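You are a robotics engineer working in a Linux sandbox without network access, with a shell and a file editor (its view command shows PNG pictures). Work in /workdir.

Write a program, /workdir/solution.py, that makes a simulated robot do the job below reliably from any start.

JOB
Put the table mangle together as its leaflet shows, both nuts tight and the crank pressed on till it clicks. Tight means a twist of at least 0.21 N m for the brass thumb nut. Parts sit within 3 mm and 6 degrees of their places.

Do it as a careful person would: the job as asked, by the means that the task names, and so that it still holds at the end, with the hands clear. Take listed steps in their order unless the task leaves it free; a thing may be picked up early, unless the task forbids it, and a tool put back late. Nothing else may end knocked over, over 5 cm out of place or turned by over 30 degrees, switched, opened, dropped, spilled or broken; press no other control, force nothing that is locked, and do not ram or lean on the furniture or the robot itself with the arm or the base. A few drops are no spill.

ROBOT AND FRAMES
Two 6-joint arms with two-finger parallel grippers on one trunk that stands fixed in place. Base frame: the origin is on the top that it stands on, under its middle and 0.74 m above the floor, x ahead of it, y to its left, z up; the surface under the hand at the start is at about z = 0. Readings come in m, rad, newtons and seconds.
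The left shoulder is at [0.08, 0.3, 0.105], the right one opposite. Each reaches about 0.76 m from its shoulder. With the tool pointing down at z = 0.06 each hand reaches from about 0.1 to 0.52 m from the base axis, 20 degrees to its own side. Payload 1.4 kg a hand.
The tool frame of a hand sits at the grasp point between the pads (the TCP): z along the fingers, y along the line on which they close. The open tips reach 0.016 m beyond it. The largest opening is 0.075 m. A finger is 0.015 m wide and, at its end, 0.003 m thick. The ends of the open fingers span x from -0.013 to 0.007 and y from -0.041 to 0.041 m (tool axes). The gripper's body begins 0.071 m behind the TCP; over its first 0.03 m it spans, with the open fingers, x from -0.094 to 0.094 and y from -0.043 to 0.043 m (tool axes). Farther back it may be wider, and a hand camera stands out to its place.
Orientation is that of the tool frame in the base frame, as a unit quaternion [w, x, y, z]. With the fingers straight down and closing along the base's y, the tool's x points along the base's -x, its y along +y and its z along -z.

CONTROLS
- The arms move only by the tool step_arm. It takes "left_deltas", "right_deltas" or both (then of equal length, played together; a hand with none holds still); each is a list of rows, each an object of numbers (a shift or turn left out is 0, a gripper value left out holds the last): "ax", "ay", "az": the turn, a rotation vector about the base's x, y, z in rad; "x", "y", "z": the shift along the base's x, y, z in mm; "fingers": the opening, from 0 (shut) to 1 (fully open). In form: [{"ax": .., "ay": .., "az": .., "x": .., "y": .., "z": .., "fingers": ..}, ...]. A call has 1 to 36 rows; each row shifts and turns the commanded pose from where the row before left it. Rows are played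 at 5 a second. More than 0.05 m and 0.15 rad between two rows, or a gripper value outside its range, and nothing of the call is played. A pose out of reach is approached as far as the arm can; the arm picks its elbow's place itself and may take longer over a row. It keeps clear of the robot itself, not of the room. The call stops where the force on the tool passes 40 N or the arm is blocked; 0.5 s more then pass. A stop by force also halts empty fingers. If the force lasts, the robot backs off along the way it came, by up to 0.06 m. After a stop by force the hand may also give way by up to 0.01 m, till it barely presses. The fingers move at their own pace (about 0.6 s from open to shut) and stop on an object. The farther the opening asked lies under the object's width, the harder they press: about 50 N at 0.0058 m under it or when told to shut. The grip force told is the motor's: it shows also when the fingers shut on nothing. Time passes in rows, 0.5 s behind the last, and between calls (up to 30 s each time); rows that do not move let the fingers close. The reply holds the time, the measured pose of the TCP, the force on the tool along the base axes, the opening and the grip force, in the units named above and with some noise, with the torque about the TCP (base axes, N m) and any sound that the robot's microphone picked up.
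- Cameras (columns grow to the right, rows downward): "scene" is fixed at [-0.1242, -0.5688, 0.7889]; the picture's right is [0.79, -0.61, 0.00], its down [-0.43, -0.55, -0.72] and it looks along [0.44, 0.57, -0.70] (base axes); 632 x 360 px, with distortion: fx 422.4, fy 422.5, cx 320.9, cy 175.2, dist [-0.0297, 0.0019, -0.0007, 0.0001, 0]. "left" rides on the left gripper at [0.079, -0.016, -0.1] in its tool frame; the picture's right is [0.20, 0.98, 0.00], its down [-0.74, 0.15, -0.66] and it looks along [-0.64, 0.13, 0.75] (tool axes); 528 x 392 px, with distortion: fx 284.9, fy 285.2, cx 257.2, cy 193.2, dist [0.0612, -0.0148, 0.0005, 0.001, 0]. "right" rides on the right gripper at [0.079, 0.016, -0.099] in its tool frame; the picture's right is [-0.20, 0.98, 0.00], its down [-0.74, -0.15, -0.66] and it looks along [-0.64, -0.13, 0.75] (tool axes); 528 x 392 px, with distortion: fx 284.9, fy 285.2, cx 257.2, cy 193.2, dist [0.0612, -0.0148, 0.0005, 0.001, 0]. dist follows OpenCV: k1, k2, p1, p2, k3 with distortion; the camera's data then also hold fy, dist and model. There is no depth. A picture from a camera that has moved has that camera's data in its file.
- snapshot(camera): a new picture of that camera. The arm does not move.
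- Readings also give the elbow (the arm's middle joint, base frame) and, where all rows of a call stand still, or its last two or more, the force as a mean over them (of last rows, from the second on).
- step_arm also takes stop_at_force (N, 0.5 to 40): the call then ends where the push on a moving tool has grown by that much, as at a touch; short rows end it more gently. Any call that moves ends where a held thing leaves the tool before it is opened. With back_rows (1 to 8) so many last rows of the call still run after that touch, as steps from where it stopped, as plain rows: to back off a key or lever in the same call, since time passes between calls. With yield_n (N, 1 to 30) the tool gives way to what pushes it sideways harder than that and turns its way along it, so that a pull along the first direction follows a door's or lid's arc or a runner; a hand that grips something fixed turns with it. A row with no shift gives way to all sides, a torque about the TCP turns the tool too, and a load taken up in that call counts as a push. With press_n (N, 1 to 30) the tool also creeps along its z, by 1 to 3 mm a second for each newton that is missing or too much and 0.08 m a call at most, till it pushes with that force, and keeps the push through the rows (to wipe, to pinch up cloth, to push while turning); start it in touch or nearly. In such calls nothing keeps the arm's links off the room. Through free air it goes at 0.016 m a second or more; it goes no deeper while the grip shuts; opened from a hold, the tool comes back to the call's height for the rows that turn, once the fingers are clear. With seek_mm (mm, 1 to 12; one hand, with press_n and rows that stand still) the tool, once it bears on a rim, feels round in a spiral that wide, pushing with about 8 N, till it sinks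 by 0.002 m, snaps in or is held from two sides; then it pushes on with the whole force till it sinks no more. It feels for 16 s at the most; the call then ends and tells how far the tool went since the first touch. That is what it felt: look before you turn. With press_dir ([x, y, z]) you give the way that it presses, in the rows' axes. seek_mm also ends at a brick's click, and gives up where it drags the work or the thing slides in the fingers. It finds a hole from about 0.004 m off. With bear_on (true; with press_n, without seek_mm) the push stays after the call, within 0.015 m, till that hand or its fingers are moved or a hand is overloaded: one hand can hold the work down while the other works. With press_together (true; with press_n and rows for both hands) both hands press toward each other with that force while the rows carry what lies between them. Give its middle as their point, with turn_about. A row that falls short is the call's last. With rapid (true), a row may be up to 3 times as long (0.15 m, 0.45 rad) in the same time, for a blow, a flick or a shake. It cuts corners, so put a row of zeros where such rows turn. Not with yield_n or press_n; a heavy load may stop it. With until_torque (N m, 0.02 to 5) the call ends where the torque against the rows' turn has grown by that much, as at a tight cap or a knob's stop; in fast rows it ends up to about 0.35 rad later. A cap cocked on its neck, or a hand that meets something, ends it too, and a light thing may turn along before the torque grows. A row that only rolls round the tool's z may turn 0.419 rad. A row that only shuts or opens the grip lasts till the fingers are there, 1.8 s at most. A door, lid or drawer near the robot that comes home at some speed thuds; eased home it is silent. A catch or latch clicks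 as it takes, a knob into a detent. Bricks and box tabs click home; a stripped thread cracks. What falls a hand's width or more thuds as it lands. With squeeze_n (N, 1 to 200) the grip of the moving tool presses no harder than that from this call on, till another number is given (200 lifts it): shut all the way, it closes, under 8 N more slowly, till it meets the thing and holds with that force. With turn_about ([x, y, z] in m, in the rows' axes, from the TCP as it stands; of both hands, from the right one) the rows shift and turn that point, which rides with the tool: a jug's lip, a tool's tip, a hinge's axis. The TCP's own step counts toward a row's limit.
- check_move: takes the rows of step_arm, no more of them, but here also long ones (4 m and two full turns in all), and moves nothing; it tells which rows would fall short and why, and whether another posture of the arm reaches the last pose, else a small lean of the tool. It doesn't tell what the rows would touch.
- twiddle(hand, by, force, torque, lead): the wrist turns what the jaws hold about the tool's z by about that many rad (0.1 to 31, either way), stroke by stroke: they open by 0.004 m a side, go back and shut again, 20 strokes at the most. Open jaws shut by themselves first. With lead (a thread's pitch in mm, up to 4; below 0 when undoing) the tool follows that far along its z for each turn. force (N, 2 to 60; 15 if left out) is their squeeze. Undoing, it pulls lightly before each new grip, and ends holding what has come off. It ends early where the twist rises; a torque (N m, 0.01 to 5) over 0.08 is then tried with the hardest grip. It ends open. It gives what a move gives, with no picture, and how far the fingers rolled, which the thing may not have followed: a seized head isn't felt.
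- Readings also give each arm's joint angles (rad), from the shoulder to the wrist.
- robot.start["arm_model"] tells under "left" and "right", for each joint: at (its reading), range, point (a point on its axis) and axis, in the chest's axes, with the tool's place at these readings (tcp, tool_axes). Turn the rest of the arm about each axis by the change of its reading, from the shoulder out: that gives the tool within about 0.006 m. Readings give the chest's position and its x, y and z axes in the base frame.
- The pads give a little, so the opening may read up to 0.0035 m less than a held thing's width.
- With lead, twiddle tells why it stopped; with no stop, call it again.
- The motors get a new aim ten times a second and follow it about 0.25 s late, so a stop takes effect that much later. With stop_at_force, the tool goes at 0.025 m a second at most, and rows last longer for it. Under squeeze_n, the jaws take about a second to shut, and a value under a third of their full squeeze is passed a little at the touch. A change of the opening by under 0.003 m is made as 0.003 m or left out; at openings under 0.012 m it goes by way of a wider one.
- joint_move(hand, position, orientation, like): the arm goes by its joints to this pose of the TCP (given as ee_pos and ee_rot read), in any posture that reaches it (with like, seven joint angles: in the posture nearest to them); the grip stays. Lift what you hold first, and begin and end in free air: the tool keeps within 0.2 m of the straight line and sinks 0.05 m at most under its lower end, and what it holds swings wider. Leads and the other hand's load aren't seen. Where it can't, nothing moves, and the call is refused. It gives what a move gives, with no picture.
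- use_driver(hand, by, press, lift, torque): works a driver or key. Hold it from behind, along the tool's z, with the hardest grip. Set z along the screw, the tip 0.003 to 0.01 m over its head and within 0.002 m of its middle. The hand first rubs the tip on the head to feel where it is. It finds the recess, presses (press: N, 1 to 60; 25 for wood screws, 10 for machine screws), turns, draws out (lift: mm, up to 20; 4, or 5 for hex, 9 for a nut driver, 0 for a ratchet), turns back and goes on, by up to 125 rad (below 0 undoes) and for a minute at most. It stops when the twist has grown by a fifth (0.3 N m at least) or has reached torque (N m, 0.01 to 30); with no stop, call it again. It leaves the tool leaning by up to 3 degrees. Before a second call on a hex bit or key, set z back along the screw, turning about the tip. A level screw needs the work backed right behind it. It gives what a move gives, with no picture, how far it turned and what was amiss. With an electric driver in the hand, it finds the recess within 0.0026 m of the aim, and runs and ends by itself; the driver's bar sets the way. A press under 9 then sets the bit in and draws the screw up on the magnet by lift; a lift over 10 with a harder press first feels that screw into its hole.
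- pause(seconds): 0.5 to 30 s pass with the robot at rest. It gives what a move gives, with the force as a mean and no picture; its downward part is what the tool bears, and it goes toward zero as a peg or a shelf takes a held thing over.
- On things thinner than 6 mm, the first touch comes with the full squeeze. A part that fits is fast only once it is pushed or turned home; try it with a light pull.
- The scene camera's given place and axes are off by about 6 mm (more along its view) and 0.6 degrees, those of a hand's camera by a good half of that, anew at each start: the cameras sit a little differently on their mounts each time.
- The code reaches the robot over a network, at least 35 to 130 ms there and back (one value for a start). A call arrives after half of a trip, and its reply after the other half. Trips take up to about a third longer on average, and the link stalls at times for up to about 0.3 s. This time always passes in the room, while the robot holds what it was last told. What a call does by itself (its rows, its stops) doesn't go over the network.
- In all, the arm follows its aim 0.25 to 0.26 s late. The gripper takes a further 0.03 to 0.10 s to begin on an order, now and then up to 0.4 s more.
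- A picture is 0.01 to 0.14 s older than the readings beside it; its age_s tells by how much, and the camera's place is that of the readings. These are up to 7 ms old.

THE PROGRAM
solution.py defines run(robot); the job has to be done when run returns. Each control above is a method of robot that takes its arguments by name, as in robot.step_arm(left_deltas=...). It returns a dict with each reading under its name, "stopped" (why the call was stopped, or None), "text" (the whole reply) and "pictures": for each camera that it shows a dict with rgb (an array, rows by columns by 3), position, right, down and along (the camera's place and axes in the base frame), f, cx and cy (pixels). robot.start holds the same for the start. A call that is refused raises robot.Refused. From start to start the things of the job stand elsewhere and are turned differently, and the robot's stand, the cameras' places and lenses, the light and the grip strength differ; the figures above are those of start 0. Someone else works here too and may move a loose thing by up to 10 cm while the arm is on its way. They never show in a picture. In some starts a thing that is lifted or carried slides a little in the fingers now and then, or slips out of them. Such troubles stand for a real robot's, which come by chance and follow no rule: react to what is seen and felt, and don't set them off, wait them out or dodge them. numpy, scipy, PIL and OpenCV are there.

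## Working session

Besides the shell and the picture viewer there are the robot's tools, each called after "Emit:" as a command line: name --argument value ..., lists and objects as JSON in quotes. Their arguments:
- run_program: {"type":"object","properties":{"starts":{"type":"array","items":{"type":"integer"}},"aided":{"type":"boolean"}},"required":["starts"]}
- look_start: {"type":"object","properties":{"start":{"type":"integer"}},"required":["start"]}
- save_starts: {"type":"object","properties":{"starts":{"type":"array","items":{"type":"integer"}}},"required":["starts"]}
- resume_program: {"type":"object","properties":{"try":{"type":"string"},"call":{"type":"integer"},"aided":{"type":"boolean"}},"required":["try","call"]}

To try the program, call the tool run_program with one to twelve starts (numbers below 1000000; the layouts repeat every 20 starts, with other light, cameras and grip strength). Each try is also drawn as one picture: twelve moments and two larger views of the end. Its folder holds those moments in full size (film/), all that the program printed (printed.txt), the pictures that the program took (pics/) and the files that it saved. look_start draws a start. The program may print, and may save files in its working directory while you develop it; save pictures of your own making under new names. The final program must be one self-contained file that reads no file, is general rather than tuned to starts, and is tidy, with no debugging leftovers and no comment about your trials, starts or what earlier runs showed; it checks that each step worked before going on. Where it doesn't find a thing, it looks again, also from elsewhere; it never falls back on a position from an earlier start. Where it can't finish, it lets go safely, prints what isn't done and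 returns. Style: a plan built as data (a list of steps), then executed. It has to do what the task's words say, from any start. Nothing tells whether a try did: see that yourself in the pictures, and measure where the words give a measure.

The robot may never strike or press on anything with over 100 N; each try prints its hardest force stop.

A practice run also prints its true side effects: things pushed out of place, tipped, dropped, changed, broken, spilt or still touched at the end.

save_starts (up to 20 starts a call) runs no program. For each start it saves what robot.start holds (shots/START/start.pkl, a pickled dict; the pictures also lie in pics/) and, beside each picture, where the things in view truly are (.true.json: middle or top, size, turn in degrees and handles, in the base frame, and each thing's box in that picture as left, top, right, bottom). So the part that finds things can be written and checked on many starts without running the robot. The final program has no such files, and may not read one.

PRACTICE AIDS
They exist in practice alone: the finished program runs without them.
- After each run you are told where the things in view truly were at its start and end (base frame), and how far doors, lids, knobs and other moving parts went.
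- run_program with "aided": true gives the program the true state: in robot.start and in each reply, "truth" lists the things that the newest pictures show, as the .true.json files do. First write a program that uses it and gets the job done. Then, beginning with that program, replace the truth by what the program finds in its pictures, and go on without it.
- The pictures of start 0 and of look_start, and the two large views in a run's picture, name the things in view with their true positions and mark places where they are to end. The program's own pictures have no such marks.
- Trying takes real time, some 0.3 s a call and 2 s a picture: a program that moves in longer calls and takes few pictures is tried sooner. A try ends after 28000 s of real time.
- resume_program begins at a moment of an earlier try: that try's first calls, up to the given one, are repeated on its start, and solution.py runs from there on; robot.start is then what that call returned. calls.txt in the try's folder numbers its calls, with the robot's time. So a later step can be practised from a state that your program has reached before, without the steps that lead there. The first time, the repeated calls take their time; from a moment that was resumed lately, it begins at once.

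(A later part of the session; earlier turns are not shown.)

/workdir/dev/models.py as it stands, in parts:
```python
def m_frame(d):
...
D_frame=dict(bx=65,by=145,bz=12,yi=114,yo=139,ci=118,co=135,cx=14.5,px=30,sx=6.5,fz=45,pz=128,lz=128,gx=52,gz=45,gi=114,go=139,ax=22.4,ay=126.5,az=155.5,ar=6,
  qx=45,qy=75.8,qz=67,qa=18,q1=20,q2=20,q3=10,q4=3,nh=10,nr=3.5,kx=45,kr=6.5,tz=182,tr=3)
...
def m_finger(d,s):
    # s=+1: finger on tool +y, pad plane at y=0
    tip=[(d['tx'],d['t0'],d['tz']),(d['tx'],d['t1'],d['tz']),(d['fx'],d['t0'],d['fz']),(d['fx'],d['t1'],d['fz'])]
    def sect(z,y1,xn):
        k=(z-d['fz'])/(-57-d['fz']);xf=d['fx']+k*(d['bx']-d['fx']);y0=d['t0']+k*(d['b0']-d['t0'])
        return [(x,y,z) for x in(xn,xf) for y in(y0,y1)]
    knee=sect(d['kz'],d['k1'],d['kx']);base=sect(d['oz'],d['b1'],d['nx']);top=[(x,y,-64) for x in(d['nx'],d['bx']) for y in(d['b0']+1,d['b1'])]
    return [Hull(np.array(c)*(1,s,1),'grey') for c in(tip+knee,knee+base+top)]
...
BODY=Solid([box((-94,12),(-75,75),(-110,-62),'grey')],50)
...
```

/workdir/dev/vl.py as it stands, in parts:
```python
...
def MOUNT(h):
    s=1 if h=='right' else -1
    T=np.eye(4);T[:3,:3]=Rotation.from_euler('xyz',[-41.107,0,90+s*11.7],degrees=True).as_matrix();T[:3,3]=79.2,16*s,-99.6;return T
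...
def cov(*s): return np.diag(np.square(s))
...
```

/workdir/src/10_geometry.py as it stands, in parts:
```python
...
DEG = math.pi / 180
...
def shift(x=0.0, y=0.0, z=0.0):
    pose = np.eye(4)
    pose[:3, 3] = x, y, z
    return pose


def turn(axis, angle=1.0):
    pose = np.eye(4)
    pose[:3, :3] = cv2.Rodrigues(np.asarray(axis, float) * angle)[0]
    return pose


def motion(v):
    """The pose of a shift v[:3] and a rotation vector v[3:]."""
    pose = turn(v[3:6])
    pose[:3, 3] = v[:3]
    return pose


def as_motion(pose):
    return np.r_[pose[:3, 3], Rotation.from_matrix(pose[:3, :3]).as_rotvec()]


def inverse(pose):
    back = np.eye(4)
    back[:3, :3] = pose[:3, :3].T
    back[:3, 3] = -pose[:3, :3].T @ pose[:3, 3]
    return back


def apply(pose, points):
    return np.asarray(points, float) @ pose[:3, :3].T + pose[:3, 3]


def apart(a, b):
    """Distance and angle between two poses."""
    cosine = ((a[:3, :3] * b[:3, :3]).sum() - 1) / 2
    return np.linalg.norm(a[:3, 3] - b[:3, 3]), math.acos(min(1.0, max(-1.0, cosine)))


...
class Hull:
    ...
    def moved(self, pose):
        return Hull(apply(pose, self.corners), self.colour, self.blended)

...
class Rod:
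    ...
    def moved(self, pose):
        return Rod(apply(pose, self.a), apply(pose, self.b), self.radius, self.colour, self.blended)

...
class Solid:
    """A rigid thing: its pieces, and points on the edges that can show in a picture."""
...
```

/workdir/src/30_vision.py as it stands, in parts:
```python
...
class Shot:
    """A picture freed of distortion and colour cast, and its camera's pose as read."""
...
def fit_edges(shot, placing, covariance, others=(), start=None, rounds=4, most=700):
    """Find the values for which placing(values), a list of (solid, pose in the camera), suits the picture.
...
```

View /workdir/start0/pics/000_scene.png

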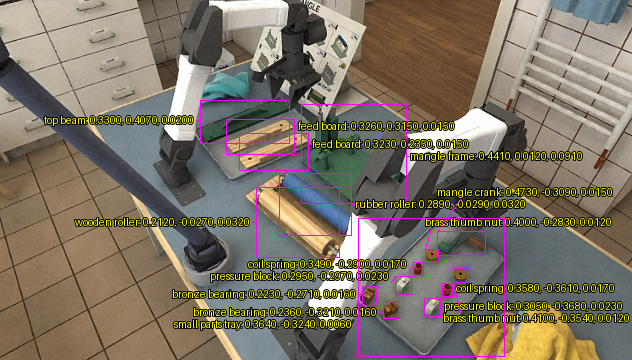

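```bash
cd /workdir && cat dev/fr.py dev/fing.py dev/lm.py dev/m.py; python3 -c "
import pickle
d=pickle.load(open('dev/fr.pkl','rb'));print(d if isinstance(d,dict) else d[0])"; ls runs/006_start0 runs/006_start0/film; cat shots/0/pics/*scene.true.json | head -150
```

```text
exec(open('dev/vl.py').read())
L=pickle.load(open('runs/004_start0/log.pkl','rb'));C=pickle.load(open('dev/cams004.pkl','rb'))
TF=shift(441,12,0)@turn(Z,3*DEG);views=[]
FG=Solid([p.moved(shift(0,s*37.5,0)) for s in(1,-1) for p in m_finger(D_finger,s)],2.5)
MM={'left':[-4.27,3.83,-2.11,0,0,0],'right':[2.51,.7,2.98,-.009,0,0]}
for i in C:
    Tc=np.eye(4);Tc[:3,3]=C[i][0]*1e3;Tc[:3,:3]=C[i][1];h=L[i]['h'];G=inverse(MOUNT(h)@motion(np.array(MM[h])))
    views.append(dict(shot=Shot(L[i]['pic']),pose=inverse(Tc)@TF,cov=cov(3,3,3,.02,.02,.02),others=[(FG,G),(BODY,G)]))
for v in views:
    S=m_frame(D_frame);T0=v['pose'];f=fit_edges(v['shot'],lambda x:[(S,T0@motion(x))],cov(3,3,3,.01,.01,.01),v['others'],most=1500);v['pose']=T0@motion(f.values)
D=dimfit(m_frame,D_frame,[k for k in D_frame if k not in('tz','qa','ay','lz','gi','go')],views,7,spreads=(2,1.5,1,1,1,1,1))
pickle.dump((D,[(v['pose']) for v in views]),open('dev/fr.pkl','wb'))
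S=m_frame(D)
tile([draw(v['shot'],[visible_edges(v['shot'],S,v['pose'],v['others'],3000)],2,c) for v,c in [(views[4],(130,140,480,392)),(views[7],(130,140,480,392)),(views[3],(20,140,370,392)),(views[6],(130,140,480,392))]],2)
exec(open('dev/vl.py').read())
def both(d,g): return Solid([p.moved(shift(0,s*g/2,0)) for s in(1,-1) for p in m_finger(d,s)],2.5)
def wrapg(g): return lambda S:Solid([p.moved(shift(0,(1 if i<2 else -1)*(g-75)/2,0)) for i,p in enumerate(S.pieces)],2.5)
views=[];D=dict(D_finger);t0=time.time()
src=[(pickle.load(open(f'shots/{s}/start.pkl','rb'))['pictures'][h],h,75) for s in range(20) for h in('left','right')]
src+=[(e['pic'],e['h'],e['r'][e['h']+'_finger_gap']*1e3) for e in pickle.load(open('runs/005_start0/log.pkl','rb'))[:12]]
for pic,h,g in src:
    sh=Shot(pic);M=MOUNT(h);S=both(D,g)
    f=fit_edges(sh,lambda v:[(S,inverse(M@motion(v)))],cov(3,3,3,.004,.004,.004),[(BODY,inverse(M))])
    T=inverse(M@motion(f.values))
    views.append(dict(shot=sh,pose=T,pose0=inverse(M),cov=cov(3,3,3,.004,.004,.004),h=h,g=g,others=[(BODY,T)]))
    if g<74: views[-1]['wrap']=wrapg(g)
D=dimfit(lambda d:both(d,75),D,list(D),views,8,spreads=(2,1.5,1,1,1,1,1,1))
V=np.array([as_motion(inverse(MOUNT(v['h']))@inverse(v['pose'])) for v in views]);V[:,3:]/=DEG
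W=np.array([inverse(v['pose'])[:3,3]-MOUNT(v['h'])[:3,3] for v in views])
for k in(0,1): print(V[k:40:2].mean(0),V[k:40:2].std(0),W[k:40:2].mean(0))
print(V[40::2]);print(V[41::2])
# lm.py log.pkl out cols scale idx...  (rotated 180)
import sys,cv2,numpy as np,pickle
L=pickle.load(open(sys.argv[1],'rb'));out,cols,sc=sys.argv[2],int(sys.argv[3]),float(sys.argv[4])
ims=[]
for a in sys.argv[5:]:
    crop=None
    if ':' in a: a,c=a.split(':');crop=[int(v) for v in c.split(',')]
    e=L[int(a)];im=e['pic']['rgb'][::-1,::-1,::-1]
    if crop: im=im[crop[1]:crop[3],crop[0]:crop[2]]
    im=cv2.resize(im,None,fx=sc,fy=sc,interpolation=cv2.INTER_CUBIC if sc>1 else cv2.INTER_AREA)
    cv2.putText(im,f"{a} {e.get('tag','')}",(3,14),0,.45,(0,255,255),1); ims.append(im)
h=max(i.shape[0] for i in ims); w=max(i.shape[1] for i in ims)
ims=[cv2.copyMakeBorder(i,0,h-i.shape[0],0,w-i.shape[1],0) for i in ims]
while len(ims)%cols: ims.append(np.zeros_like(ims[0]))
cv2.imwrite(out,np.vstack([np.hstack(ims[i:i+cols]) for i in range(0,len(ims),cols)]))
#!/usr/bin/env python3
# montage: m.py out cols scale rot180 files...
import sys,cv2,numpy as np,os
out,cols,sc,rot=sys.argv[1],int(sys.argv[2]),float(sys.argv[3]),int(sys.argv[4])
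ims=[]
for f in sys.argv[5:]:
    crop=None
    if ':' in f: f,c=f.split(':'); crop=[int(v) for v in c.split(',')]
    im=cv2.imread(f)
    if crop: im=im[crop[1]:crop[3],crop[0]:crop[2]]
    if rot: im=im[::-1,::-1]
    im=cv2.resize(im,None,fx=sc,fy=sc,interpolation=cv2.INTER_CUBIC if sc>1 else cv2.INTER_AREA)
    cv2.putText(im,os.path.basename(f)[:-4],(3,14),0,.45,(0,255,255),1); ims.append(im)
h=max(i.shape[0] for i in ims); w=max(i.shape[1] for i in ims)
ims=[cv2.copyMakeBorder(i,0,h-i.shape[0],0,w-i.shape[1],0) for i in ims]
while len(ims)%cols: ims.append(np.zeros_like(ims[0]))
cv2.imwrite(out,np.vstack([np.hstack(ims[i:i+cols]) for i in range(0,len(ims),cols)]))
{'bx': np.float64(77.63342436901652), 'by': np.float64(145.15641381338335), 'bz': np.float64(15.645331652589192), 'yi': np.float64(112.2852469695314), 'yo': np.float64(135.53162757332186), 'ci': np.float64(115.5959239802593), 'co': np.float64(132.24427173836628), 'cx': np.float64(14.102740260280822), 'px': np.float64(30.598452935702305), 'sx': np.float64(6.615312134382388), 'fz': np.float64(50.229098716675495), 'pz': np.float64(122.7791853215861), 'lz': 123, 'gx': np.float64(54.96997869779379), 'gz': np.float64(47.06698713690292), 'gi': 115, 'go': 138, 'ax': np.float64(22.448276404066924), 'ay': 124, 'az': np.float64(156.2557024136789), 'ar': np.float64(6.12813030075801), 'qx': np.float64(48.19562713346724), 'qy': np.float64(74.9329005212709), 'qz': np.float64(66.8095471319916), 'qa': 0, 'q1': np.float64(15.991945832882587), 'q2': np.float64(23.662023279879456), 'q3': np.float64(8.747333978029886), 'q4': np.float64(4.163001351860435), 'nh': np.float64(12.807867510679312), 'nr': np.float64(3.5594616752510237), 'kx': np.float64(47.94933443943822), 'kr': np.float64(6.872393165962756), 'tz': 182, 'tr': np.float64(2.8093492216961873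), 'br': np.float64(6.231334292855678)}
runs/006_start0:
calls.txt
film
film.png
log.pkl
pics
printed.txt
solution.py

runs/006_start0/film:
00_0s.png
01_10s.png
02_31s.png
03_42s.png
04_52s.png
05_70s.png
06_80s.png
07_101s.png
08_113s.png
09_127s.png
10_153s.png
11_166s.png
{"time_s": 0.0, "things": [{"name": "mangle frame", "centre": [0.441, 0.012, 0.091], "size": [0.29, 0.155, 0.182], "yaw": -87.0, "tilt": 0, "foot_top_z": [0.0, 0.182], "box": [301, 104, 406, 203]}, {"name": "bronze bearing", "centre": [0.236, -0.321, 0.016], "size": [0.015, 0.027, 0.024], "yaw": -101.0, "tilt": 0, "foot_top_z": [0.004, 0.028], "box": [383, 301, 399, 318]}, {"name": "pressure block", "centre": [0.295, -0.297, 0.023], "size": [0.015, 0.027, 0.038], "yaw": -82.0, "tilt": 0, "foot_top_z": [0.004, 0.042], "box": [395, 276, 411, 294]}, {"name": "coil spring", "centre": [0.349, -0.29, 0.017], "size": [0.017, 0.016, 0.026], "yaw": -82.0, "tilt": 0, "foot_top_z": [0.004, 0.03], "box": [413, 262, 423, 275]}, {"name": "bronze bearing", "centre": [0.223, -0.271, 0.016], "size": [0.015, 0.027, 0.024], "yaw": 109.0, "tilt": 0, "foot_top_z": [0.004, 0.028], "box": [362, 286, 376, 305]}, {"name": "pressure block", "centre": [0.305, -0.368, 0.023], "size": [0.015, 0.027, 0.038], "yaw": -82.0, "tilt": 0, "foot_top_z": [0.004, 0.042], "box": [424, 298, 440, 316]}, {"name": "coil spring", "centre": [0.358, -0.361, 0.017], "size": [0.017, 0.016, 0.026], "yaw": -82.0, "tilt": 0, "foot_top_z": [0.004, 0.03], "box": [442, 283, 452, 296]}, {"name": "wooden roller", "centre": [0.212, -0.027, 0.032], "size": [0.044, 0.044, 0.28], "yaw": 7.0, "tilt": 90, "foot_top_z": [0.006, 0.058], "box": [256, 187, 339, 257]}, {"name": "rubber roller", "centre": [0.289, -0.029, 0.032], "size": [0.044, 0.044, 0.302], "yaw":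 7.0, "tilt": 90, "foot_top_z": [0.006, 0.058], "box": [279, 173, 351, 235]}, {"name": "feed board", "centre": [0.326, 0.315, 0.015], "size": [0.2, 0.05, 0.022], "yaw": -2.0, "tilt": 0, "foot_top_z": [0.004, 0.026], "box": [226, 119, 294, 154]}, {"name": "feed board", "centre": [0.323, 0.235, 0.015], "size": [0.2, 0.05, 0.022], "yaw": -2.0, "tilt": 0, "foot_top_z": [0.004, 0.026], "box": [239, 133, 308, 170]}, {"name": "top beam", "centre": [0.33, 0.407, 0.02], "size": [0.276, 0.06, 0.032], "yaw": -2.0, "tilt": 0, "foot_top_z": [0.004, 0.036], "box": [200, 100, 289, 143]}, {"name": "brass thumb nut", "centre": [0.4, -0.283, 0.012], "size": [0.028, 0.028, 0.016], "yaw": -82.0, "tilt": 0, "foot_top_z": [0.004, 0.02], "box": [425, 249, 438, 261]}, {"name": "brass thumb nut", "centre": [0.41, -0.354, 0.012], "size": [0.028, 0.028, 0.016], "yaw": -82.0, "tilt": 0, "foot_top_z": [0.004, 0.02], "box": [453, 268, 467, 282]}, {"name": "mangle crank", "centre": [0.473, -0.309, 0.015], "size": [0.084, 0.022, 0.076], "yaw": 7.0, "tilt": 90, "foot_top_z": [0.004, 0.026], "box": [437, 231, 485, 255]}, {"name": "small parts tray", "centre": [0.364, -0.324, 0.006], "size": [0.17, 0.31, 0.012], "yaw": -82.0, "tilt": 0, "foot_top_z": [0.0, 0.012], "box": [358, 218, 504, 356]}]}
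```

```bash
cd /workdir && python3 -c "
import pickle
L=pickle.load(open('runs/004_start0/log.pkl','rb'));print([(i,e['h'],e['tag']) for i,e in enumerate(L)])"; python3 dev/lm.py runs/006_start2/log.pkl v/a.png 4 0.75 3 4 5 6 7 8 9 10 22 23 24 25
```

```text
[(0, 'right', 'C 60 50 0.33'), (1, 'right', 'C 20 50 0.33'), (2, 'right', 'C 45 85 0.33'), (3, 'right', 'C 0 35 0.3'), (4, 'right', 'PR 90 15 0.2'), (5, 'right', 'PR 60 25 0.2'), (6, 'right', 'PR 90 50 0.2'), (7, 'left', 'C -50 50 0.33'), (8, 'left', 'C -20 70 0.33'), (9, 'left', 'L 0 35 0.19'), (10, 'left', 'L 0 35 0.19'), (11, 'left', 'L 0 35 0.2'), (12, 'left', 'L 0 35 0.2')]
```

View /workdir/v/a.png

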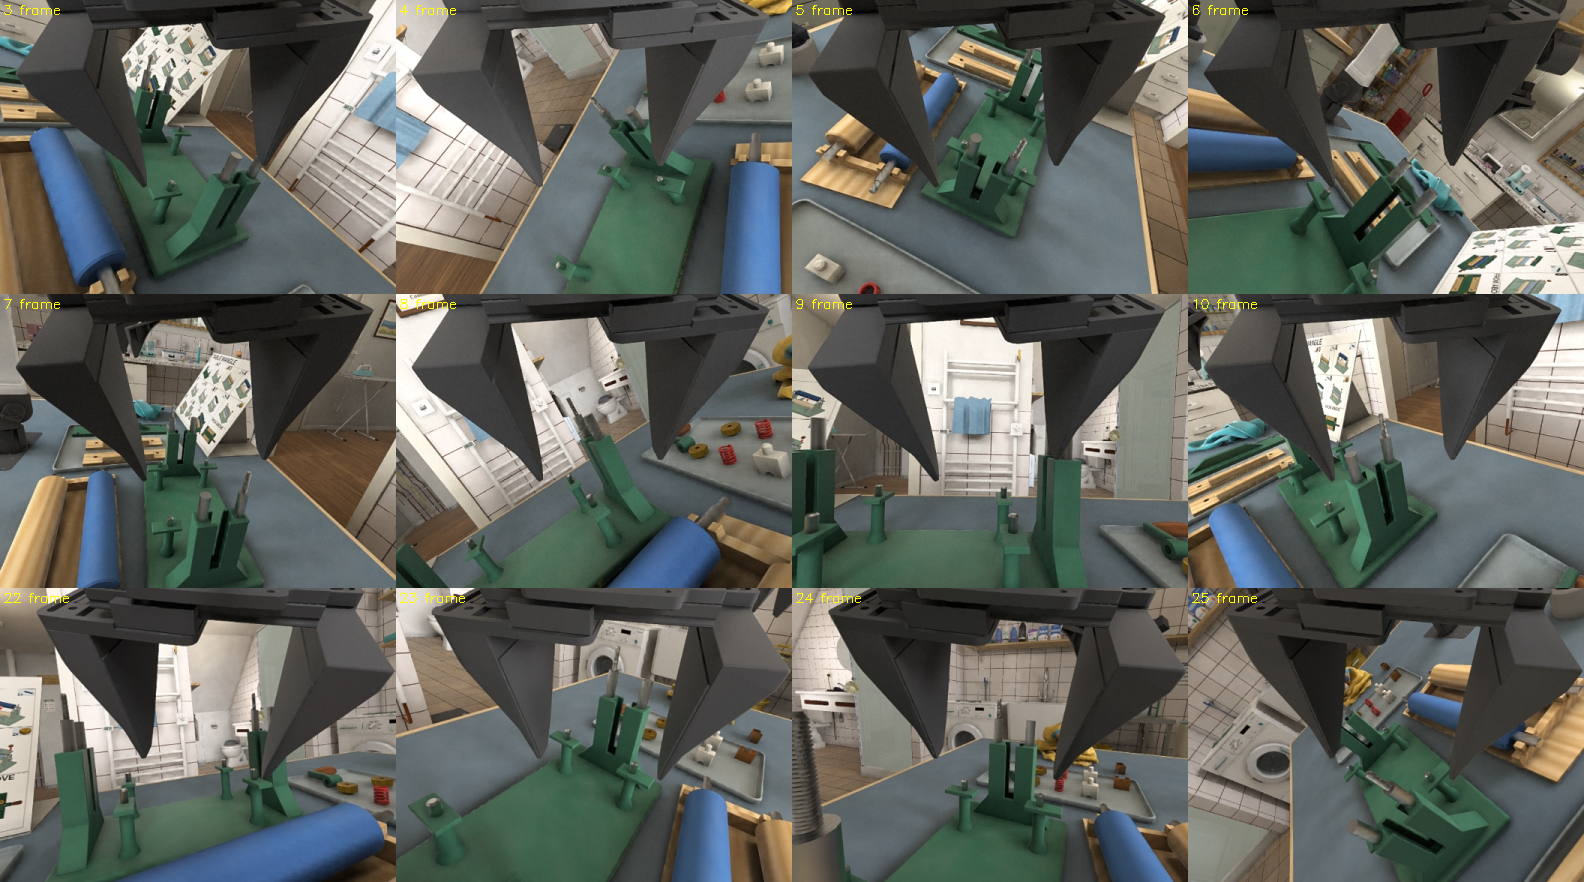

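```bash
cd /workdir && python3 dev/lm.py runs/004_start0/log.pkl v/a.png 2 1.6 9 10 11 12
```

```text
(no output)
```

View /workdir/v/a.png

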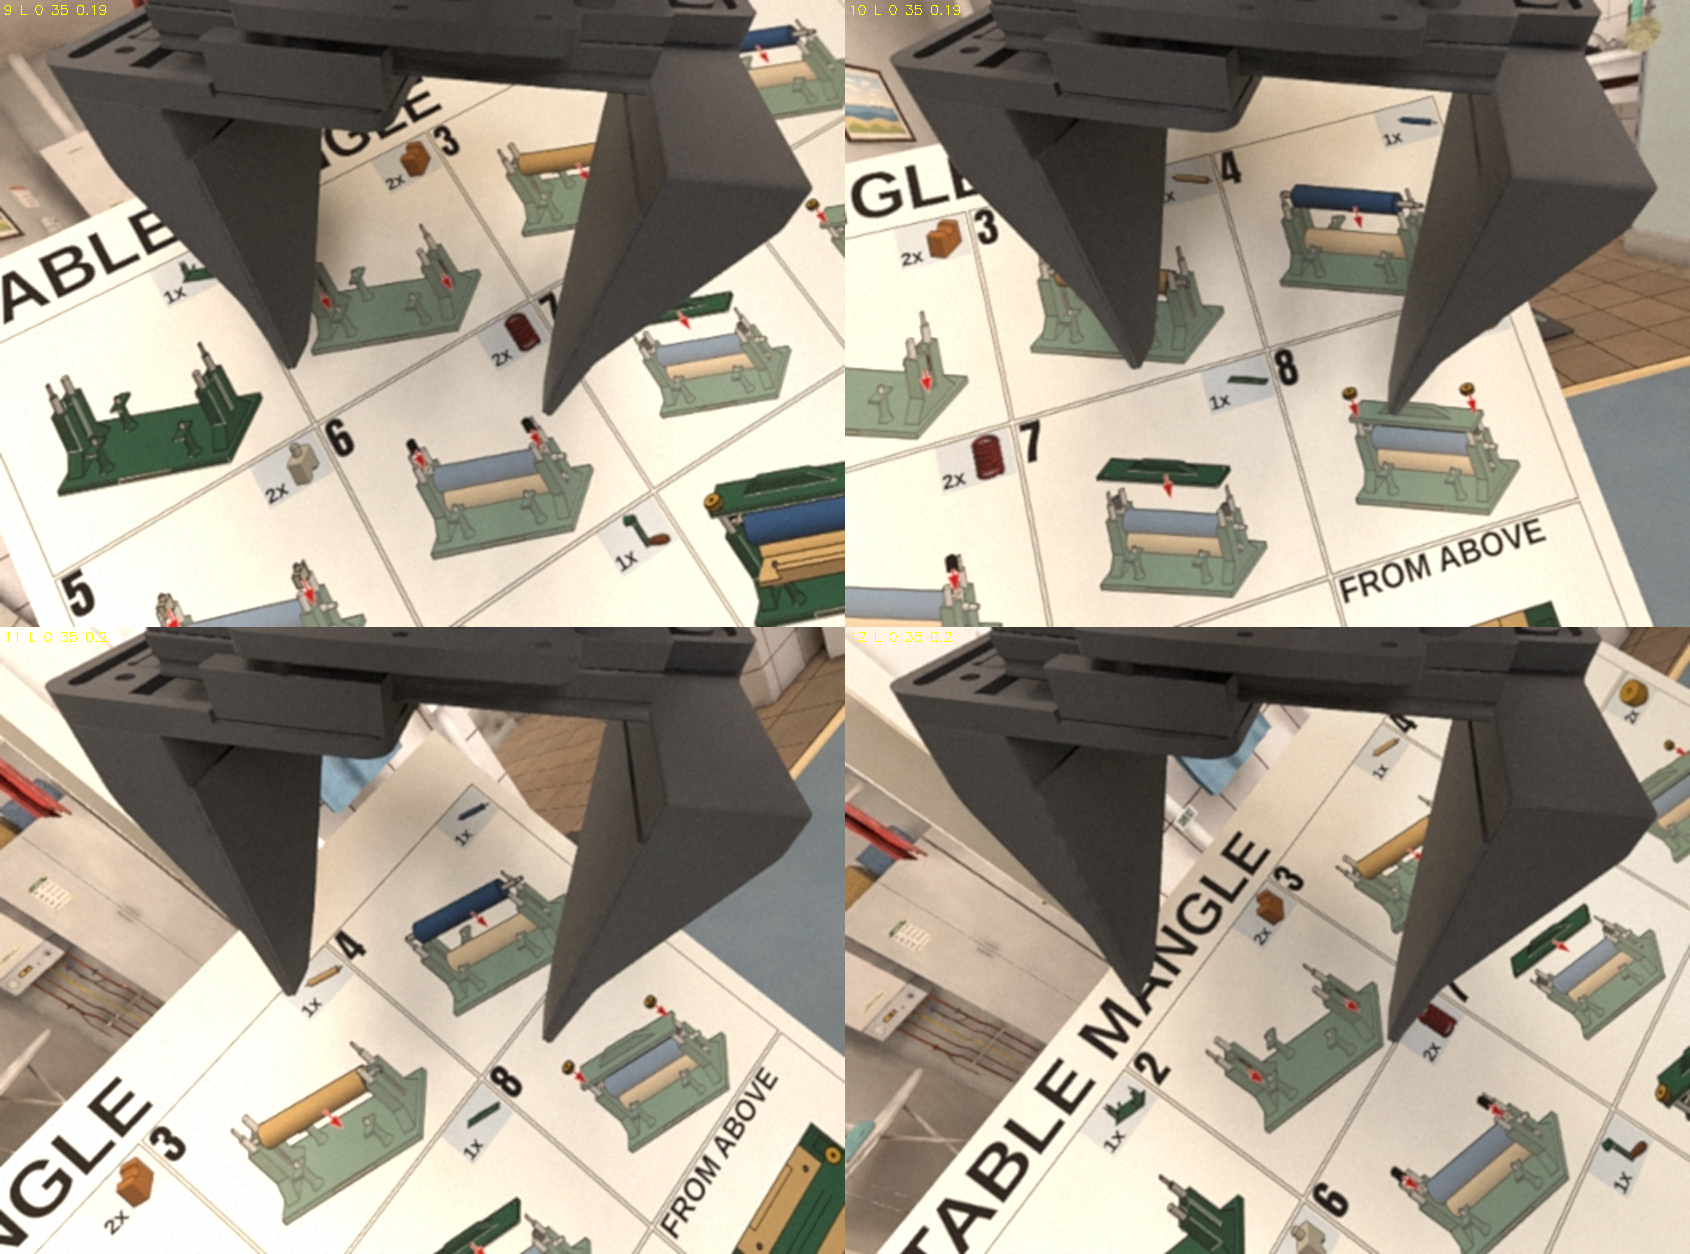

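```bash
cd /workdir && cat >> dev/models.py <<'E'
D_frame.update(bx=77.5,by=145,bz=15.6,yi=112.3,yo=135.6,ci=115.6,co=132.3,cx=14.1,px=30.6,sx=6.6,fz=50,pz=122.8,gx=55,gz=47,ax=22.5,ay=124,az=156.2,ar=6.1,qx=48.2,qy=75,qz=66.8,q1=16,q2=23.7,q3=8.75,q4=4.1,nh=12.8,nr=3.55,kx=48,kr=6.9,tz=182,tr=2.85,br=6.2)
E
cat > dev/kc.py <<'E'
exec(open('dev/vl.py').read())
SIDE={'left':1,'right':-1}
L1,L2,BEND=264,math.hypot(245,60),math.atan2(60,245)
def joints(r,h):
    q=r[h+'_joint angles'];s=-SIDE[h]
    return np.array([s*q[0],q[1],q[3],q[4],s*(q[5]-np.pi/2),s*q[6]])
def chain(h,q):
    A=shift(60,300*SIDE[h],0)@turn(Z,q[0]);B=A@shift(20,0,105)@turn(Y,q[1]);C=B@shift(0,0,264)@turn(Y,q[2]);D=C@shift(-60,0,245)@turn(Y,q[3]);E=D@shift(0,0,74)@turn(X,q[4]);F=E@turn(Z,q[5])
    return [A,B,C,D,E,F,F@shift(44,0,166.4)]
def rpose(r,h):
    q=r[h+'_ee_rot'];T=np.eye(4);T[:3,:3]=Rotation.from_quat([q[1],q[2],q[3],q[0]]).as_matrix();T[:3,3]=1e3*np.array(r[h+'_ee_pos']);return T
def both(d,g): return Solid([p.moved(shift(0,s*g/2,0)) for s in(1,-1) for p in m_finger(d,s)],2.5)
if __name__=='__main__':
  S=m_frame(D_frame);out={}
  for st in(0,2,5,9):
    L=pickle.load(open(f'runs/006_start{st}/log.pkl','rb'));f=L[0]['frame'];TF=shift(f['centre'][0]*1e3,f['centre'][1]*1e3,0)@turn(Z,(f['yaw']+90)*DEG)
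    for h in('right','left'):
        E=[e for e in L if e['h']==h and e['tag'] in('fing','frame')];M=MOUNT(h);R=[]
        H=np.linalg.inv(cov(3,3,4,.004,.004,.004));b=np.zeros(6);Hs=H.copy()
        for e in E[:3]:
            sh=Shot(e['pic']);G=both(D_finger,e['r'][h+'_finger_gap']*1e3)
            ft=fit_edges(sh,lambda v:[(G,inverse(M@motion(v)))],cov(3,3,4,.004,.004,.004),[(BODY,inverse(M))])
            Hs+=ft.information;b+=(ft.information+H)@ft.values
        mv=np.linalg.solve(Hs,b);Mt=M@motion(mv);G=both(D_finger,75);oth=[(G,inverse(Mt)),(BODY,inverse(Mt))]
        print(st,h,'mount',mv[:3],mv[3:]/DEG)
        # sequential joint-offset model
        P=np.diag(np.r_[[.02]*5,.06]**2);x=np.zeros(6)
        for e in E[3:]:
            sh=Shot(e['pic']);q=joints(e['r'],h);T=sh.read@inverse(M)
            def cam(d): return T@inverse(chain(h,q)[-1])@chain(h,q+d)[-1]@Mt
            C=np.zeros((12,12));C[:6,:6]=P+np.eye(6)*.005**2;C[6:,6:]=cov(2,2,2,.005,.005,.005)
            ft=fit_edges(sh,lambda v:[(S,inverse(cam(x+v[:6])@motion(v[6:]))@TF)],C,oth,rounds=5,most=1000)
            Tc=cam(x+ft.values[:6])@motion(ft.values[6:])
            f2=fit_edges(sh,lambda v:[(S,inverse(Tc@motion(v))@TF)],cov(3,3,3,.02,.02,.02),oth,rounds=2,most=1500);Tc=Tc@motion(f2.values)
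            if f2.support>.3:
                K=P@np.linalg.inv(P+np.eye(6)*.008**2);x=x+K@ft.values[:6];P=P-K@P
            d=as_motion(inverse(T)@Tc@inverse(Mt))
            print('  sup %.2f n %d'%(f2.support,f2.count),d[:3],d[3:]/DEG,'x',x/DEG,'fk',np.array(apart(T,chain(h,q)[-1]))/[1,DEG])
            R.append(dict(q=q,T=T,Tc=Tc,info=f2.information,sup=f2.support,Mt=Mt,TF=TF,frm=e.get('from'),r=e['r']))
        out[st,h]=R
  pickle.dump(out,open('dev/kc.pkl','wb'))
E
time python3 dev/kc.py > /tmp/kc.txt; head -70 /tmp/kc.txt; grep mount /tmp/kc.txt
```

```text
0 right mount [ 1.73 -0.26  4.44] [-0.36  0.09 -0.12]
  sup 0.58 n 855 [-2.47 -4.07  2.09] [ 1.7  -1.04  1.44] x [ 0.01  0.39 -0.11  0.94  1.03  1.21] fk [1.55 0.22]
  sup 0.60 n 1040 [-1.31  4.14 -0.05] [-0.92  0.09  1.96] x [ 0.11  0.3  -0.17  0.96  0.76  1.42] fk [0.67 0.23]
  sup 0.54 n 1149 [ 1.22  2.47 -0.96] [0.43 0.21 2.3 ] x [ 0.06  0.23 -0.23  0.92  0.68  1.55] fk [0.84 0.08]
  sup 0.51 n 570 [-0.66 -2.05  4.61] [ 2.16 -0.41  0.97] x [ 0.04  0.33 -0.2   0.97  0.72  1.54] fk [0.71 0.11]
  sup 0.59 n 757 [1.94 1.42 1.73] [0.69 1.65 1.19] x [ 0.07  0.37 -0.2   0.98  0.74  1.55] fk [0.81 0.07]
  sup 0.58 n 814 [3.34 1.73 0.51] [0.31 1.58 1.16] x [ 0.09  0.38 -0.2   1.    0.75  1.53] fk [0.61 0.04]
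  sup 0.56 n 776 [2.17 1.99 0.89] [0.25 1.41 1.59] x [ 0.1   0.38 -0.21  1.    0.76  1.54] fk [0.72 0.1 ]
  sup 0.55 n 972 [1.52 1.03 1.67] [0.76 1.52 1.07] x [ 0.1   0.41 -0.21  1.    0.76  1.55] fk [0.72 0.04]
  sup 0.56 n 959 [1.36 2.22 0.59] [1.07 1.08 1.17] x [ 0.12  0.42 -0.21  1.    0.77  1.56] fk [1.01 0.08]
  sup 0.53 n 861 [2.9  1.73 1.33] [-0.24  1.53  1.04] x [ 0.11  0.43 -0.21  1.01  0.77  1.56] fk [0.66 0.07]
  sup 0.60 n 608 [2.55 0.14 1.91] [-0.08  1.85  1.61] x [ 0.1   0.44 -0.21  1.01  0.77  1.57] fk [0.9  0.09]
  sup 0.53 n 717 [ 2.39 -3.7   3.46] [1.79 0.84 1.06] x [ 0.09  0.45 -0.21  1.01  0.79  1.56] fk [0.95 0.12]
  sup 0.54 n 872 [ 0.1  -2.88  4.06] [ 1.9  -0.32  0.64] x [ 0.08  0.47 -0.21  1.02  0.8   1.55] fk [0.48 0.12]
  sup 0.58 n 682 [-0.69 -2.    2.04] [ 1.35 -1.3   1.36] x [ 0.09  0.47 -0.21  1.03  0.81  1.55] fk [1.41 0.18]
  sup 0.59 n 706 [ 0.61 -1.4   1.63] [ 1.84 -0.24  0.93] x [ 0.08  0.48 -0.21  1.03  0.81  1.56] fk [1.04 0.05]
  sup 0.53 n 503 [2.8  1.83 1.69] [0.54 1.6  1.51] x [ 0.09  0.48 -0.21  1.03  0.82  1.57] fk [0.52 0.03]
0 left mount [-3.57  2.72 -0.37] [ 0.2  -0.27  0.13]
  sup 0.55 n 582 [ 5.59 -1.1   4.66] [ 0.37  0.84 -4.36] x [ 0.66 -0.22  0.65  0.04  0.47 -4.05] fk [0.77 0.1 ]
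  sup 0.50 n 1034 [-2.17  3.1   2.18] [-0.79  0.84 -4.39] x [ 0.81 -0.25  0.63  0.16  0.62 -4.  ] fk [0.98 0.05]
  sup 0.55 n 680 [ 4.84 -1.38  1.52] [ 0.8   1.01 -4.71] x [ 0.81 -0.23  0.66  0.22  0.65 -4.03] fk [1.05 0.11]
  sup 0.49 n 817 [ 0.02  2.95 -0.23] [-0.64  1.43 -5.31] x [ 0.83 -0.18  0.69  0.32  0.65 -4.07] fk [1.12 0.08]
  sup 0.49 n 908 [3.85 1.63 3.25] [ 0.37  1.14 -4.79] x [ 0.87 -0.18  0.67  0.32  0.64 -4.08] fk [0.48 0.16]
  sup 0.47 n 835 [4.63 0.72 5.16] [ 0.42  0.77 -4.49] x [ 0.89 -0.2   0.64  0.29  0.64 -4.07] fk [1.13 0.12]
  sup 0.57 n 617 [ 4.1  -3.59  2.77] [ 1.3   0.3  -4.64] x [ 0.89 -0.18  0.63  0.29  0.68 -4.07] fk [0.84 0.18]
  sup 0.54 n 845 [-5.37 -3.88  0.16] [-1.29 -0.35 -5.52] x [ 0.89 -0.15  0.63  0.32  0.67 -4.09] fk [1.04 0.08]
  sup 0.44 n 603 [-4.07 -3.35 -2.08] [-1.12  0.   -5.3 ] x [ 0.89 -0.14  0.62  0.35  0.67 -4.1 ] fk [0.44 0.03]
  sup 0.52 n 866 [-2.67  3.52  2.93] [-0.77  0.92 -4.74] x [ 0.91 -0.14  0.61  0.35  0.68 -4.1 ] fk [1.09 0.01]
  sup 0.53 n 830 [ 6.18 -1.41  3.51] [ 1.01  0.68 -4.75] x [ 0.93 -0.14  0.6   0.35  0.69 -4.1 ] fk [1.11 0.12]
  sup 0.60 n 555 [6.56 0.09 2.94] [ 0.53  1.24 -4.66] x [ 0.93 -0.14  0.6   0.35  0.7  -4.11] fk [1.14 0.14]
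  sup 0.51 n 808 [2.48 1.7  0.41] [ 0.04  1.41 -4.97] x [ 0.93 -0.14  0.6   0.37  0.69 -4.11] fk [0.55 0.09]
  sup 0.54 n 632 [5.72 0.53 1.98] [ 0.71  1.16 -5.09] x [ 0.94 -0.13  0.6   0.37  0.7  -4.12] fk [1.1  0.16]
  sup 0.57 n 745 [ 0.59 -0.22 -0.57] [ 0.91 -0.34 -5.98] x [ 0.91 -0.11  0.59  0.39  0.69 -4.13] fk [1.22 0.16]
  sup 0.46 n 644 [-9.36 -2.81 -0.44] [-1.54 -0.34 -5.86] x [ 0.92 -0.09  0.59  0.4   0.69 -4.15] fk [0.99 0.08]
2 right mount [ 0.97 -1.7  -1.71] [0.1  0.21 0.05]
  sup 0.60 n 964 [ 3.86 -0.86  1.19] [0.09 1.35 2.33] x [-0.46  0.45 -0.19  0.53  0.5   2.01] fk [1.23 0.12]
  sup 0.54 n 698 [-3.99 -2.83  2.63] [ 1.43 -1.11  2.04] x [-0.42  0.45 -0.14  0.67  0.64  1.94] fk [0.98 0.07]
  sup 0.67 n 1129 [1.11 3.3  0.43] [-1.26  0.39  2.45] x [-0.35  0.45 -0.16  0.71  0.61  2.01] fk [1.42 0.09]
  sup 0.59 n 570 [4.5  7.1  0.47] [-1.68  0.14  3.25] x [-0.35  0.48 -0.15  0.79  0.61  2.04] fk [1.46 0.16]
  sup 0.61 n 1162 [ 2.27  2.27 -0.42] [-0.65  1.04  2.81] x [-0.33  0.47 -0.17  0.8   0.61  2.08] fk [1.09 0.14]
  sup 0.51 n 747 [-3.76 -4.32  3.53] [ 1.53 -0.44  1.86] x [-0.36  0.47 -0.17  0.8   0.63  2.06] fk [0.41 0.16]
  sup 0.50 n 765 [-0.46 -3.96  3.78] [1.43 0.08 1.58] x [-0.37  0.47 -0.18  0.79  0.66  2.04] fk [1.28 0.05]
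  sup 0.64 n 897 [ 0.98  0.87 -0.84] [-0.14  1.19  2.99] x [-0.36  0.47 -0.19  0.8   0.66  2.07] fk [1.48 0.08]
  sup 0.53 n 792 [-5.44 -4.11  3.36] [ 1.77 -0.89  2.24] x [-0.37  0.48 -0.19  0.81  0.68  2.07] fk [0.82 0.1 ]
  sup 0.54 n 761 [-4.36 -1.31  1.33] [ 1.65 -0.74  2.92] x [-0.38  0.48 -0.19  0.83  0.69  2.08] fk [0.78 0.01]
  sup 0.60 n 922 [-0.66 -4.68  2.77] [1.79 0.47 2.16] x [-0.38  0.48 -0.19  0.84  0.7   2.08] fk [1.13 0.06]
  sup 0.56 n 899 [-2.25 -3.36  2.78] [ 1.94 -0.34  2.09] x [-0.38  0.49 -0.19  0.85  0.72  2.08] fk [0.87 0.03]
  sup 0.49 n 535 [-2.24 -3.21  3.44] [1.61 0.32 2.38] x [-0.38  0.5  -0.2   0.85  0.72  2.08] fk [0.6  0.11]
  sup 0.65 n 588 [2.86 4.42 2.22] [-1.46  1.12  2.2 ] x [-0.37  0.5  -0.19  0.86  0.72  2.08] fk [1.35 0.18]
  sup 0.59 n 870 [ 1.29 -0.42 -0.13] [0.5  1.15 2.59] x [-0.36  0.5  -0.2   0.85  0.72  2.09] fk [0.96 0.12]
  sup 0.62 n 986 [2.92 1.85 1.35] [-0.73  1.15  2.89] x [-0.35  0.51 -0.21  0.85  0.71  2.1 ] fk [2.05 0.12]
2 left mount [ 0.89  1.2  -1.63] [ 0.09 -0.21  0.  ]
  sup 0.48 n 890 [ 5.83 10.93  8.05] [-1.99  1.26  5.14] x [ 0.77  0.88  0.46  0.27 -0.64  4.58] fk [0.95 0.06]
  sup 0.63 n 733 [5.17 3.85 3.64] [0.22 3.   2.52] x [ 0.54  0.89  0.43  0.68 -0.73  4.12] fk [1.14 0.13]
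  sup 0.64 n 651 [9.93 1.75 6.2 ] [1.32 1.8  2.3 ] x [ 0.48  0.95  0.44  0.75 -0.57  3.99] fk [1.04 0.08]
  sup 0.62 n 1065 [ 0.02 -5.12  7.8 ] [ 2.84 -0.3   3.11] x [ 0.43  1.03  0.43  0.8  -0.49  3.93] fk [1.19 0.14]
  sup 0.61 n 494 [5.96 0.01 5.28] [2.66 1.75 3.03] x [ 0.43  1.02  0.43  0.87 -0.52  3.89] fk [1.26 0.14]
  sup 0.50 n 930 [-4.13 12.09  8.09] [-3.02 -0.8   3.39] x [ 0.43  1.05  0.43  0.9  -0.54  3.88] fk [1.6  0.08]
  sup 0.61 n 620 [6.33 3.95 5.27] [0.36 2.77 2.96] x [ 0.44  1.03  0.41  0.92 -0.55  3.83] fk [0.92 0.17]
  sup 0.51 n 983 [-1.1   8.75  8.7 ] [-2.42 -0.92  5.18] x [ 0.45  1.03  0.41  0.92 -0.62  3.85] fk [0.9  0.05]
  sup 0.57 n 741 [-2.92  8.47  6.35] [-3.18  0.12  2.03] x [ 0.41  1.02  0.41  0.96 -0.67  3.81] fk [1.47 0.08]
  sup 0.57 n 835 [-2.9   8.37  7.53] [-3.24 -0.54  2.62] x [ 0.39  1.02  0.41  0.99 -0.69  3.78] fk [1.47 0.12]
  sup 0.61 n 596 [4.49 4.04 6.79] [-0.49  2.5   4.74] x [ 0.4   1.02  0.4   0.99 -0.71  3.79] fk [1.09 0.14]
  sup 0.59 n 1120 [1.67 1.3  4.33] [0.58 2.02 4.71] x [ 0.38  1.02  0.39  0.98 -0.71  3.79] fk [1.19 0.15]
  sup 0.59 n 1111 [ 1.15 -0.76  5.43] [2.3 1.1 2. ] x [ 0.36  1.03  0.38  0.99 -0.69  3.77] fk [0.78 0.11]
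  sup 0.51 n 994 [ 1.34 12.29  6.66] [-2.76  1.12  3.49] x [ 0.37  1.03  0.37  1.   -0.7   3.76] fk [1.54 0.07]
  sup 0.63 n 765 [-1.39 -4.93  9.01] [ 2.8  -0.3   4.77] x [ 0.37  1.04  0.37  1.01 -0.69  3.77] fk [0.93 0.13]
  sup 0.61 n 595 [-0.23 -1.79  5.43] [ 3.13 -0.18  3.57] x [ 0.36  1.04  0.36  1.02 -0.7   3.77] fk [1.55 0.15]
5 right mount [1.18 0.1  2.42] [ 0.12  0.52 -0.26]
  sup 0.48 n 630 [ 9.24  1.16 -9.85] [-2.93  0.89  4.48] x [ 1.42 -1.38  0.49 -1.21  0.87  5.52] fk [1.43 0.09]
0 right mount [ 1.73 -0.26  4.44] [-0.36  0.09 -0.12]
0 left mount [-3.57  2.72 -0.37] [ 0.2  -0.27  0.13]
2 right mount [ 0.97 -1.7  -1.71] [0.1  0.21 0.05]
2 left mount [ 0.89  1.2  -1.63] [ 0.09 -0.21  0.  ]
5 right mount [1.18 0.1  2.42] [ 0.12  0.52 -0.26]
5 left mount [-1.09  0.35 -1.22] [ 0.12 -0.23  0.11]
9 right mount [ 0.11 -0.11  0.33] [ 0.21  0.02 -0.25]
9 left mount [ 0.98 -1.35 -5.  ] [ 0.02 -0.18 -0.24]
real	0m18.499s
user	0m35.803s
sys	0m0.215s
```

```bash
cd /workdir && cat > dev/kc2.py <<'E'
import sys
src=open('dev/kc.py').read().split("if __name__")[0];exec(src)
D=pickle.load(open('dev/kc.pkl','rb'))
AX=[Z,Y,Y,Y,X,Z]
def ikq(h,T,q):
    for _ in range(4):
        C=chain(h,q);J=np.array([np.r_[np.cross(C[i][:3,:3]@AX[i],C[6][:3,3]-C[i][:3,3]),C[i][:3,:3]@AX[i]] for i in range(6)]).T
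        e=np.r_[T[:3,3]-C[6][:3,3],Rotation.from_matrix(T[:3,:3]@C[6][:3,:3].T).as_rotvec()];q=q+np.linalg.solve(J,e)
    return q
def torque(h,q):
    C=chain(h,q);ms=[(1,(0,0,130),.6),(2,(-50,0,130),.6),(3,(0,0,50),.35),(4,(0,0,30),.35),(5,(10,0,80),.7)];t=np.zeros(6)
    for k,c,m in ms:
        p=apply(C[k],c)
        for i in range(k+1): t[i]+=np.cross(p-C[i][:3,3],[0,0,-9.81e-3*m])@(C[i][:3,:3]@AX[i])
    return t
for k,R in D.items():
    prev=None
    for e in R:
        e['qq']=ikq(k[1],e['T'],e['q']);e['tau']=torque(k[1],e['qq']);f=e['frm'] if e['frm'] is not None else prev
        e['dir']=np.zeros(6) if f is None else np.tanh((e['q']-f)/.02);prev=e['q']
G=dict(off=(6,.05),frame=(3,[1,1,.01]),mount=(6,[3,3,3,.01,.01,.01]),base=(6,[2,2,2,.005,.005,.005]),gain=(6,.02),sag=(6,.02),sgn=(6,.02),back=(6,.01),link=(18,1.5),tilt=(18,.005),sin=(12,.01))
def model(h,e,p):
    q=e['qq'];z=np.zeros(6)
    qt=q+p['off']+p.get('gain',z)*(q-[0,.5,1.3,.5,0,0])+p.get('sag',z)*e['tau']+p.get('back',z)*e['dir']+p.get('sgn',z)*np.tanh(e['tau']/.03)
    if 'sin' in p: qt=qt+p['sin'][:6]*np.sin(q)+p['sin'][6:]*np.cos(q)
    O=[(60,300*SIDE[h],0),(20,0,105),(0,0,264),(-60,0,245),(0,0,74),(0,0,0)];T=motion(p.get('base',z))
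    for i in range(6):
        T=T@shift(*O[i])
        if 'link' in p: T=T@shift(*p['link'][3*i:3*i+3])
        if 'tilt' in p: T=T@turn(p['tilt'][3*i:3*i+3])
        T=T@turn(AX[i],qt[i])
    return T@shift(44,0,166.4)@e['Mt']@motion(p.get('mount',z))
def fit(k,names):
    R=[e for e in D[k] if e['sup']>.35];n=[G[g][0] for g in names];sg=np.concatenate([np.ones(G[g][0])*G[g][1] for g in names])
    def unpack(x): return dict(zip(names,np.split(x*sg,np.cumsum(n)[:-1])))
    def err(x):
        p=unpack(x);f=p['frame'];o=[]
        for e in R:
            Tc=e['TF']@shift(f[0],f[1],0)@turn(Z,f[2])@inverse(e['TF'])@e['Tc'];o.append(as_motion(inverse(Tc)@model(k[1],e,p)))
        return np.array(o)
    W=[np.linalg.cholesky(np.linalg.inv(np.linalg.inv(e['info']/4+1e-9*np.eye(6))+cov(.4,.4,.4,.002,.002,.002))).T for e in R]
    s=least_squares(lambda x:np.r_[np.concatenate([w@v for w,v in zip(W,err(x))]),x],np.zeros(sum(n)))
    r=err(s.x);tcp=np.array([as_motion(e['Mt']@motion(v)@inverse(e['Mt'])) for e,v in zip(R,r)])
    ev=s.cost+.5*np.linalg.slogdet(s.jac.T@s.jac)[1]
    return unpack(s.x),np.sqrt((tcp**2).mean(0)),ev,tcp
if __name__=='__main__':
  for extra in sys.argv[1:]:
    names=['off','frame','mount']+[g for g in extra.split('+') if g in G];o=[fit(k,names) for k in D];m=np.mean([a[1] for a in o],0)
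    print(extra,'rms',m[:3],m[3:]/DEG,'-logev',np.round([a[2] for a in o]),round(sum(a[2] for a in o)))
    if '!' in extra:
        for g in names:
            print(g)
            for a in o: v=a[0][g];print('  ',v*np.where(np.ones(len(v))*G[g][1]<.1,1/DEG,1))
E
export OMP_NUM_THREADS=1 OPENBLAS_NUM_THREADS=1; time python3 dev/kc2.py none base gain sag sgn back link tilt sin
```

```text
none rms [0.89 0.87 0.85] [0.15 0.19 0.15] -logev [132.  94.  98. 172. 219. 130. 131. 106.] 1082
base rms [0.67 0.56 0.52] [0.11 0.14 0.13] -logev [ 77.  89.  78. 122. 105.  86. 105.  88.] 748
gain rms [0.82 0.8  0.75] [0.15 0.17 0.15] -logev [132.  98. 105. 162. 166. 132. 122. 109.] 1026
sag rms [0.88 0.8  0.68] [0.15 0.16 0.14] -logev [129.  93.  97. 174. 166. 130. 118. 107.] 1017
sgn rms [0.87 0.85 0.86] [0.15 0.17 0.14] -logev [135.  95. 104. 166. 219. 135. 133. 113.] 1099
back rms [0.62 0.66 0.77] [0.15 0.17 0.12] -logev [118.  84.  99. 160. 204. 131. 118.  96.] 1011
link rms [0.72 0.66 0.54] [0.15 0.17 0.15] -logev [111.  95.  86. 142. 116.  99. 104.  96.] 847
tilt rms [0.64 0.61 0.6 ] [0.12 0.13 0.12] -logev [ 81.  91.  81. 146. 142. 128. 127.  91.] 887
sin rms [0.8  0.79 0.73] [0.15 0.16 0.14] -logev [129.  97. 100. 157. 166. 129. 118. 106.] 1002
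real	0m35.891s
user	0m35.772s
sys	0m0.056s
```

```bash
cd /workdir && export OMP_NUM_THREADS=1 OPENBLAS_NUM_THREADS=1; time python3 dev/kc2.py 'base+back+sag+!' base+back base+back+gain base+back+link base+back+tilt base+back+sin base+back+sgn base+back+sag+link base+back+sag+link+gain
```

```text
base+back+sag+! rms [0.39 0.32 0.34] [0.09 0.1  0.08] -logev [ 92.  84.  88. 125. 102.  96.  92.  84.] 764
off
   [-0.67  0.72 -0.05  1.03 -0.17  1.32]
   [ 0.84 -0.15 -0.87  1.29  0.45 -5.19]
   [-0.59  0.17 -0.37  1.38  0.56  2.65]
   [ 0.66  0.35 -0.08  2.18 -0.55  2.72]
   [ 0.88 -0.86  1.16 -3.48 -0.52  4.17]
   [ 1.76  0.33 -0.87  4.03  0.86  0.51]
   [ 0.92 -0.53  0.28 -3.28  0.02  0.29]
   [ 1.18 -0.03  0.41 -0.21  2.77 -0.32]
frame
   [-0.36 -0.27  0.05]
   [-0.45 -0.03  0.82]
   [-0.55 -0.26 -0.41]
   [-1.01  0.53  0.47]
   [1.14 0.96 0.39]
   [-1.57  0.36  0.96]
   [1.02 0.42 0.74]
   [-0.07 -0.17  0.42]
mount
   [ 0.23  0.48  0.01 -0.31 -0.03  0.02]
   [-0.31  0.5   0.27 -0.07  0.12 -0.14]
   [ 0.13 -0.1   1.04 -0.24 -0.09  0.05]
   [ 0.46  0.32 -0.61 -0.51 -0.09  0.02]
   [-0.09  1.32 -1.63 -0.31 -0.05  0.19]
   [ 0.01 -0.54  1.05 -0.34 -0.    0.02]
   [ 0.02  0.93  0.2  -0.14 -0.02  0.01]
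   [ 0.12 -0.09  0.8  -0.24  0.03 -0.01]
base
   [ 1.39  1.16 -1.65 -0.31 -0.89  0.17]
   [ 1.78  0.23 -1.3   0.07 -0.23 -0.18]
   [ 2.21  0.99 -1.53 -0.14 -0.58  0.25]
   [ 4.01 -2.2  -3.74  0.35 -0.52 -0.47]
   [-4.48 -3.93 -1.74 -0.29 -0.74 -0.56]
   [ 6.32 -1.32 -0.6  -0.2  -0.36 -0.69]
   [-4.   -1.9   0.94  0.06 -0.46 -0.46]
   [ 0.22  0.69 -0.62  0.19 -0.6   0.  ]
back
   [-0.11 -0.01  0.   -0.01 -0.03 -0.04]
   [-0.14 -0.02  0.02  0.02 -0.01 -0.04]
   [-0.11 -0.03 -0.01 -0.01 -0.01 -0.03]
   [-0.15 -0.    0.03  0.02 -0.06 -0.06]
   [-0.1  -0.03 -0.02 -0.01  0.   -0.06]
   [-0.14  0.01  0.    0.04 -0.02 -0.03]
   [-0.16 -0.01  0.01  0.02 -0.03 -0.05]
   [-0.14 -0.03  0.   -0.02 -0.   -0.04]
sag
   [-0.    0.02  0.02  0.14  0.35  0.02]
   [0.   0.07 0.13 0.26 0.8  0.37]
   [0.   0.04 0.07 0.11 0.6  0.19]
   [-0.    0.02  0.15 -0.26 -0.41  0.09]
   [-0.    0.11 -0.13  0.22  0.61  0.12]
   [0.   0.01 0.24 0.14 0.42 0.27]
   [ 0.    0.08 -0.02  0.17  0.75 -0.02]
   [-0.    0.06  0.05  0.25  0.53 -0.21]
base+back rms [0.4  0.35 0.44] [0.11 0.12 0.08] -logev [ 84.  82.  82. 118. 105.  91.  89.  81.] 730
base+back+gain rms [0.4  0.33 0.37] [0.09 0.11 0.08] -logev [ 96.  91.  92. 128. 105. 100.  95.  89.] 795
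base+back+link rms [0.38 0.34 0.38] [0.11 0.12 0.08] -logev [ 88.  86.  86. 117.  97.  91.  92.  85.] 742
base+back+tilt rms [0.36 0.33 0.42] [0.1  0.11 0.08] -logev [ 85.  87.  86. 119. 105.  93.  92.  85.] 752
base+back+sin rms [0.39 0.32 0.37] [0.09 0.1  0.07] -logev [ 94.  89.  90. 126. 104.  98.  94.  88.] 782
base+back+sgn rms [0.4  0.35 0.44] [0.1  0.11 0.08] -logev [ 89.  84.  87. 122. 109.  96.  92.  86.] 766
base+back+sag+link rms [0.37 0.32 0.31] [0.08 0.1  0.08] -logev [ 95.  88.  91. 124. 101.  97.  95.  89.] 779
base+back+sag+link+gain rms [0.36 0.31 0.31] [0.08 0.1  0.08] -logev [103.  97.  99. 132. 110. 104. 102.  97.] 844
real	0m57.979s
user	0m57.847s
sys	0m0.050s
```

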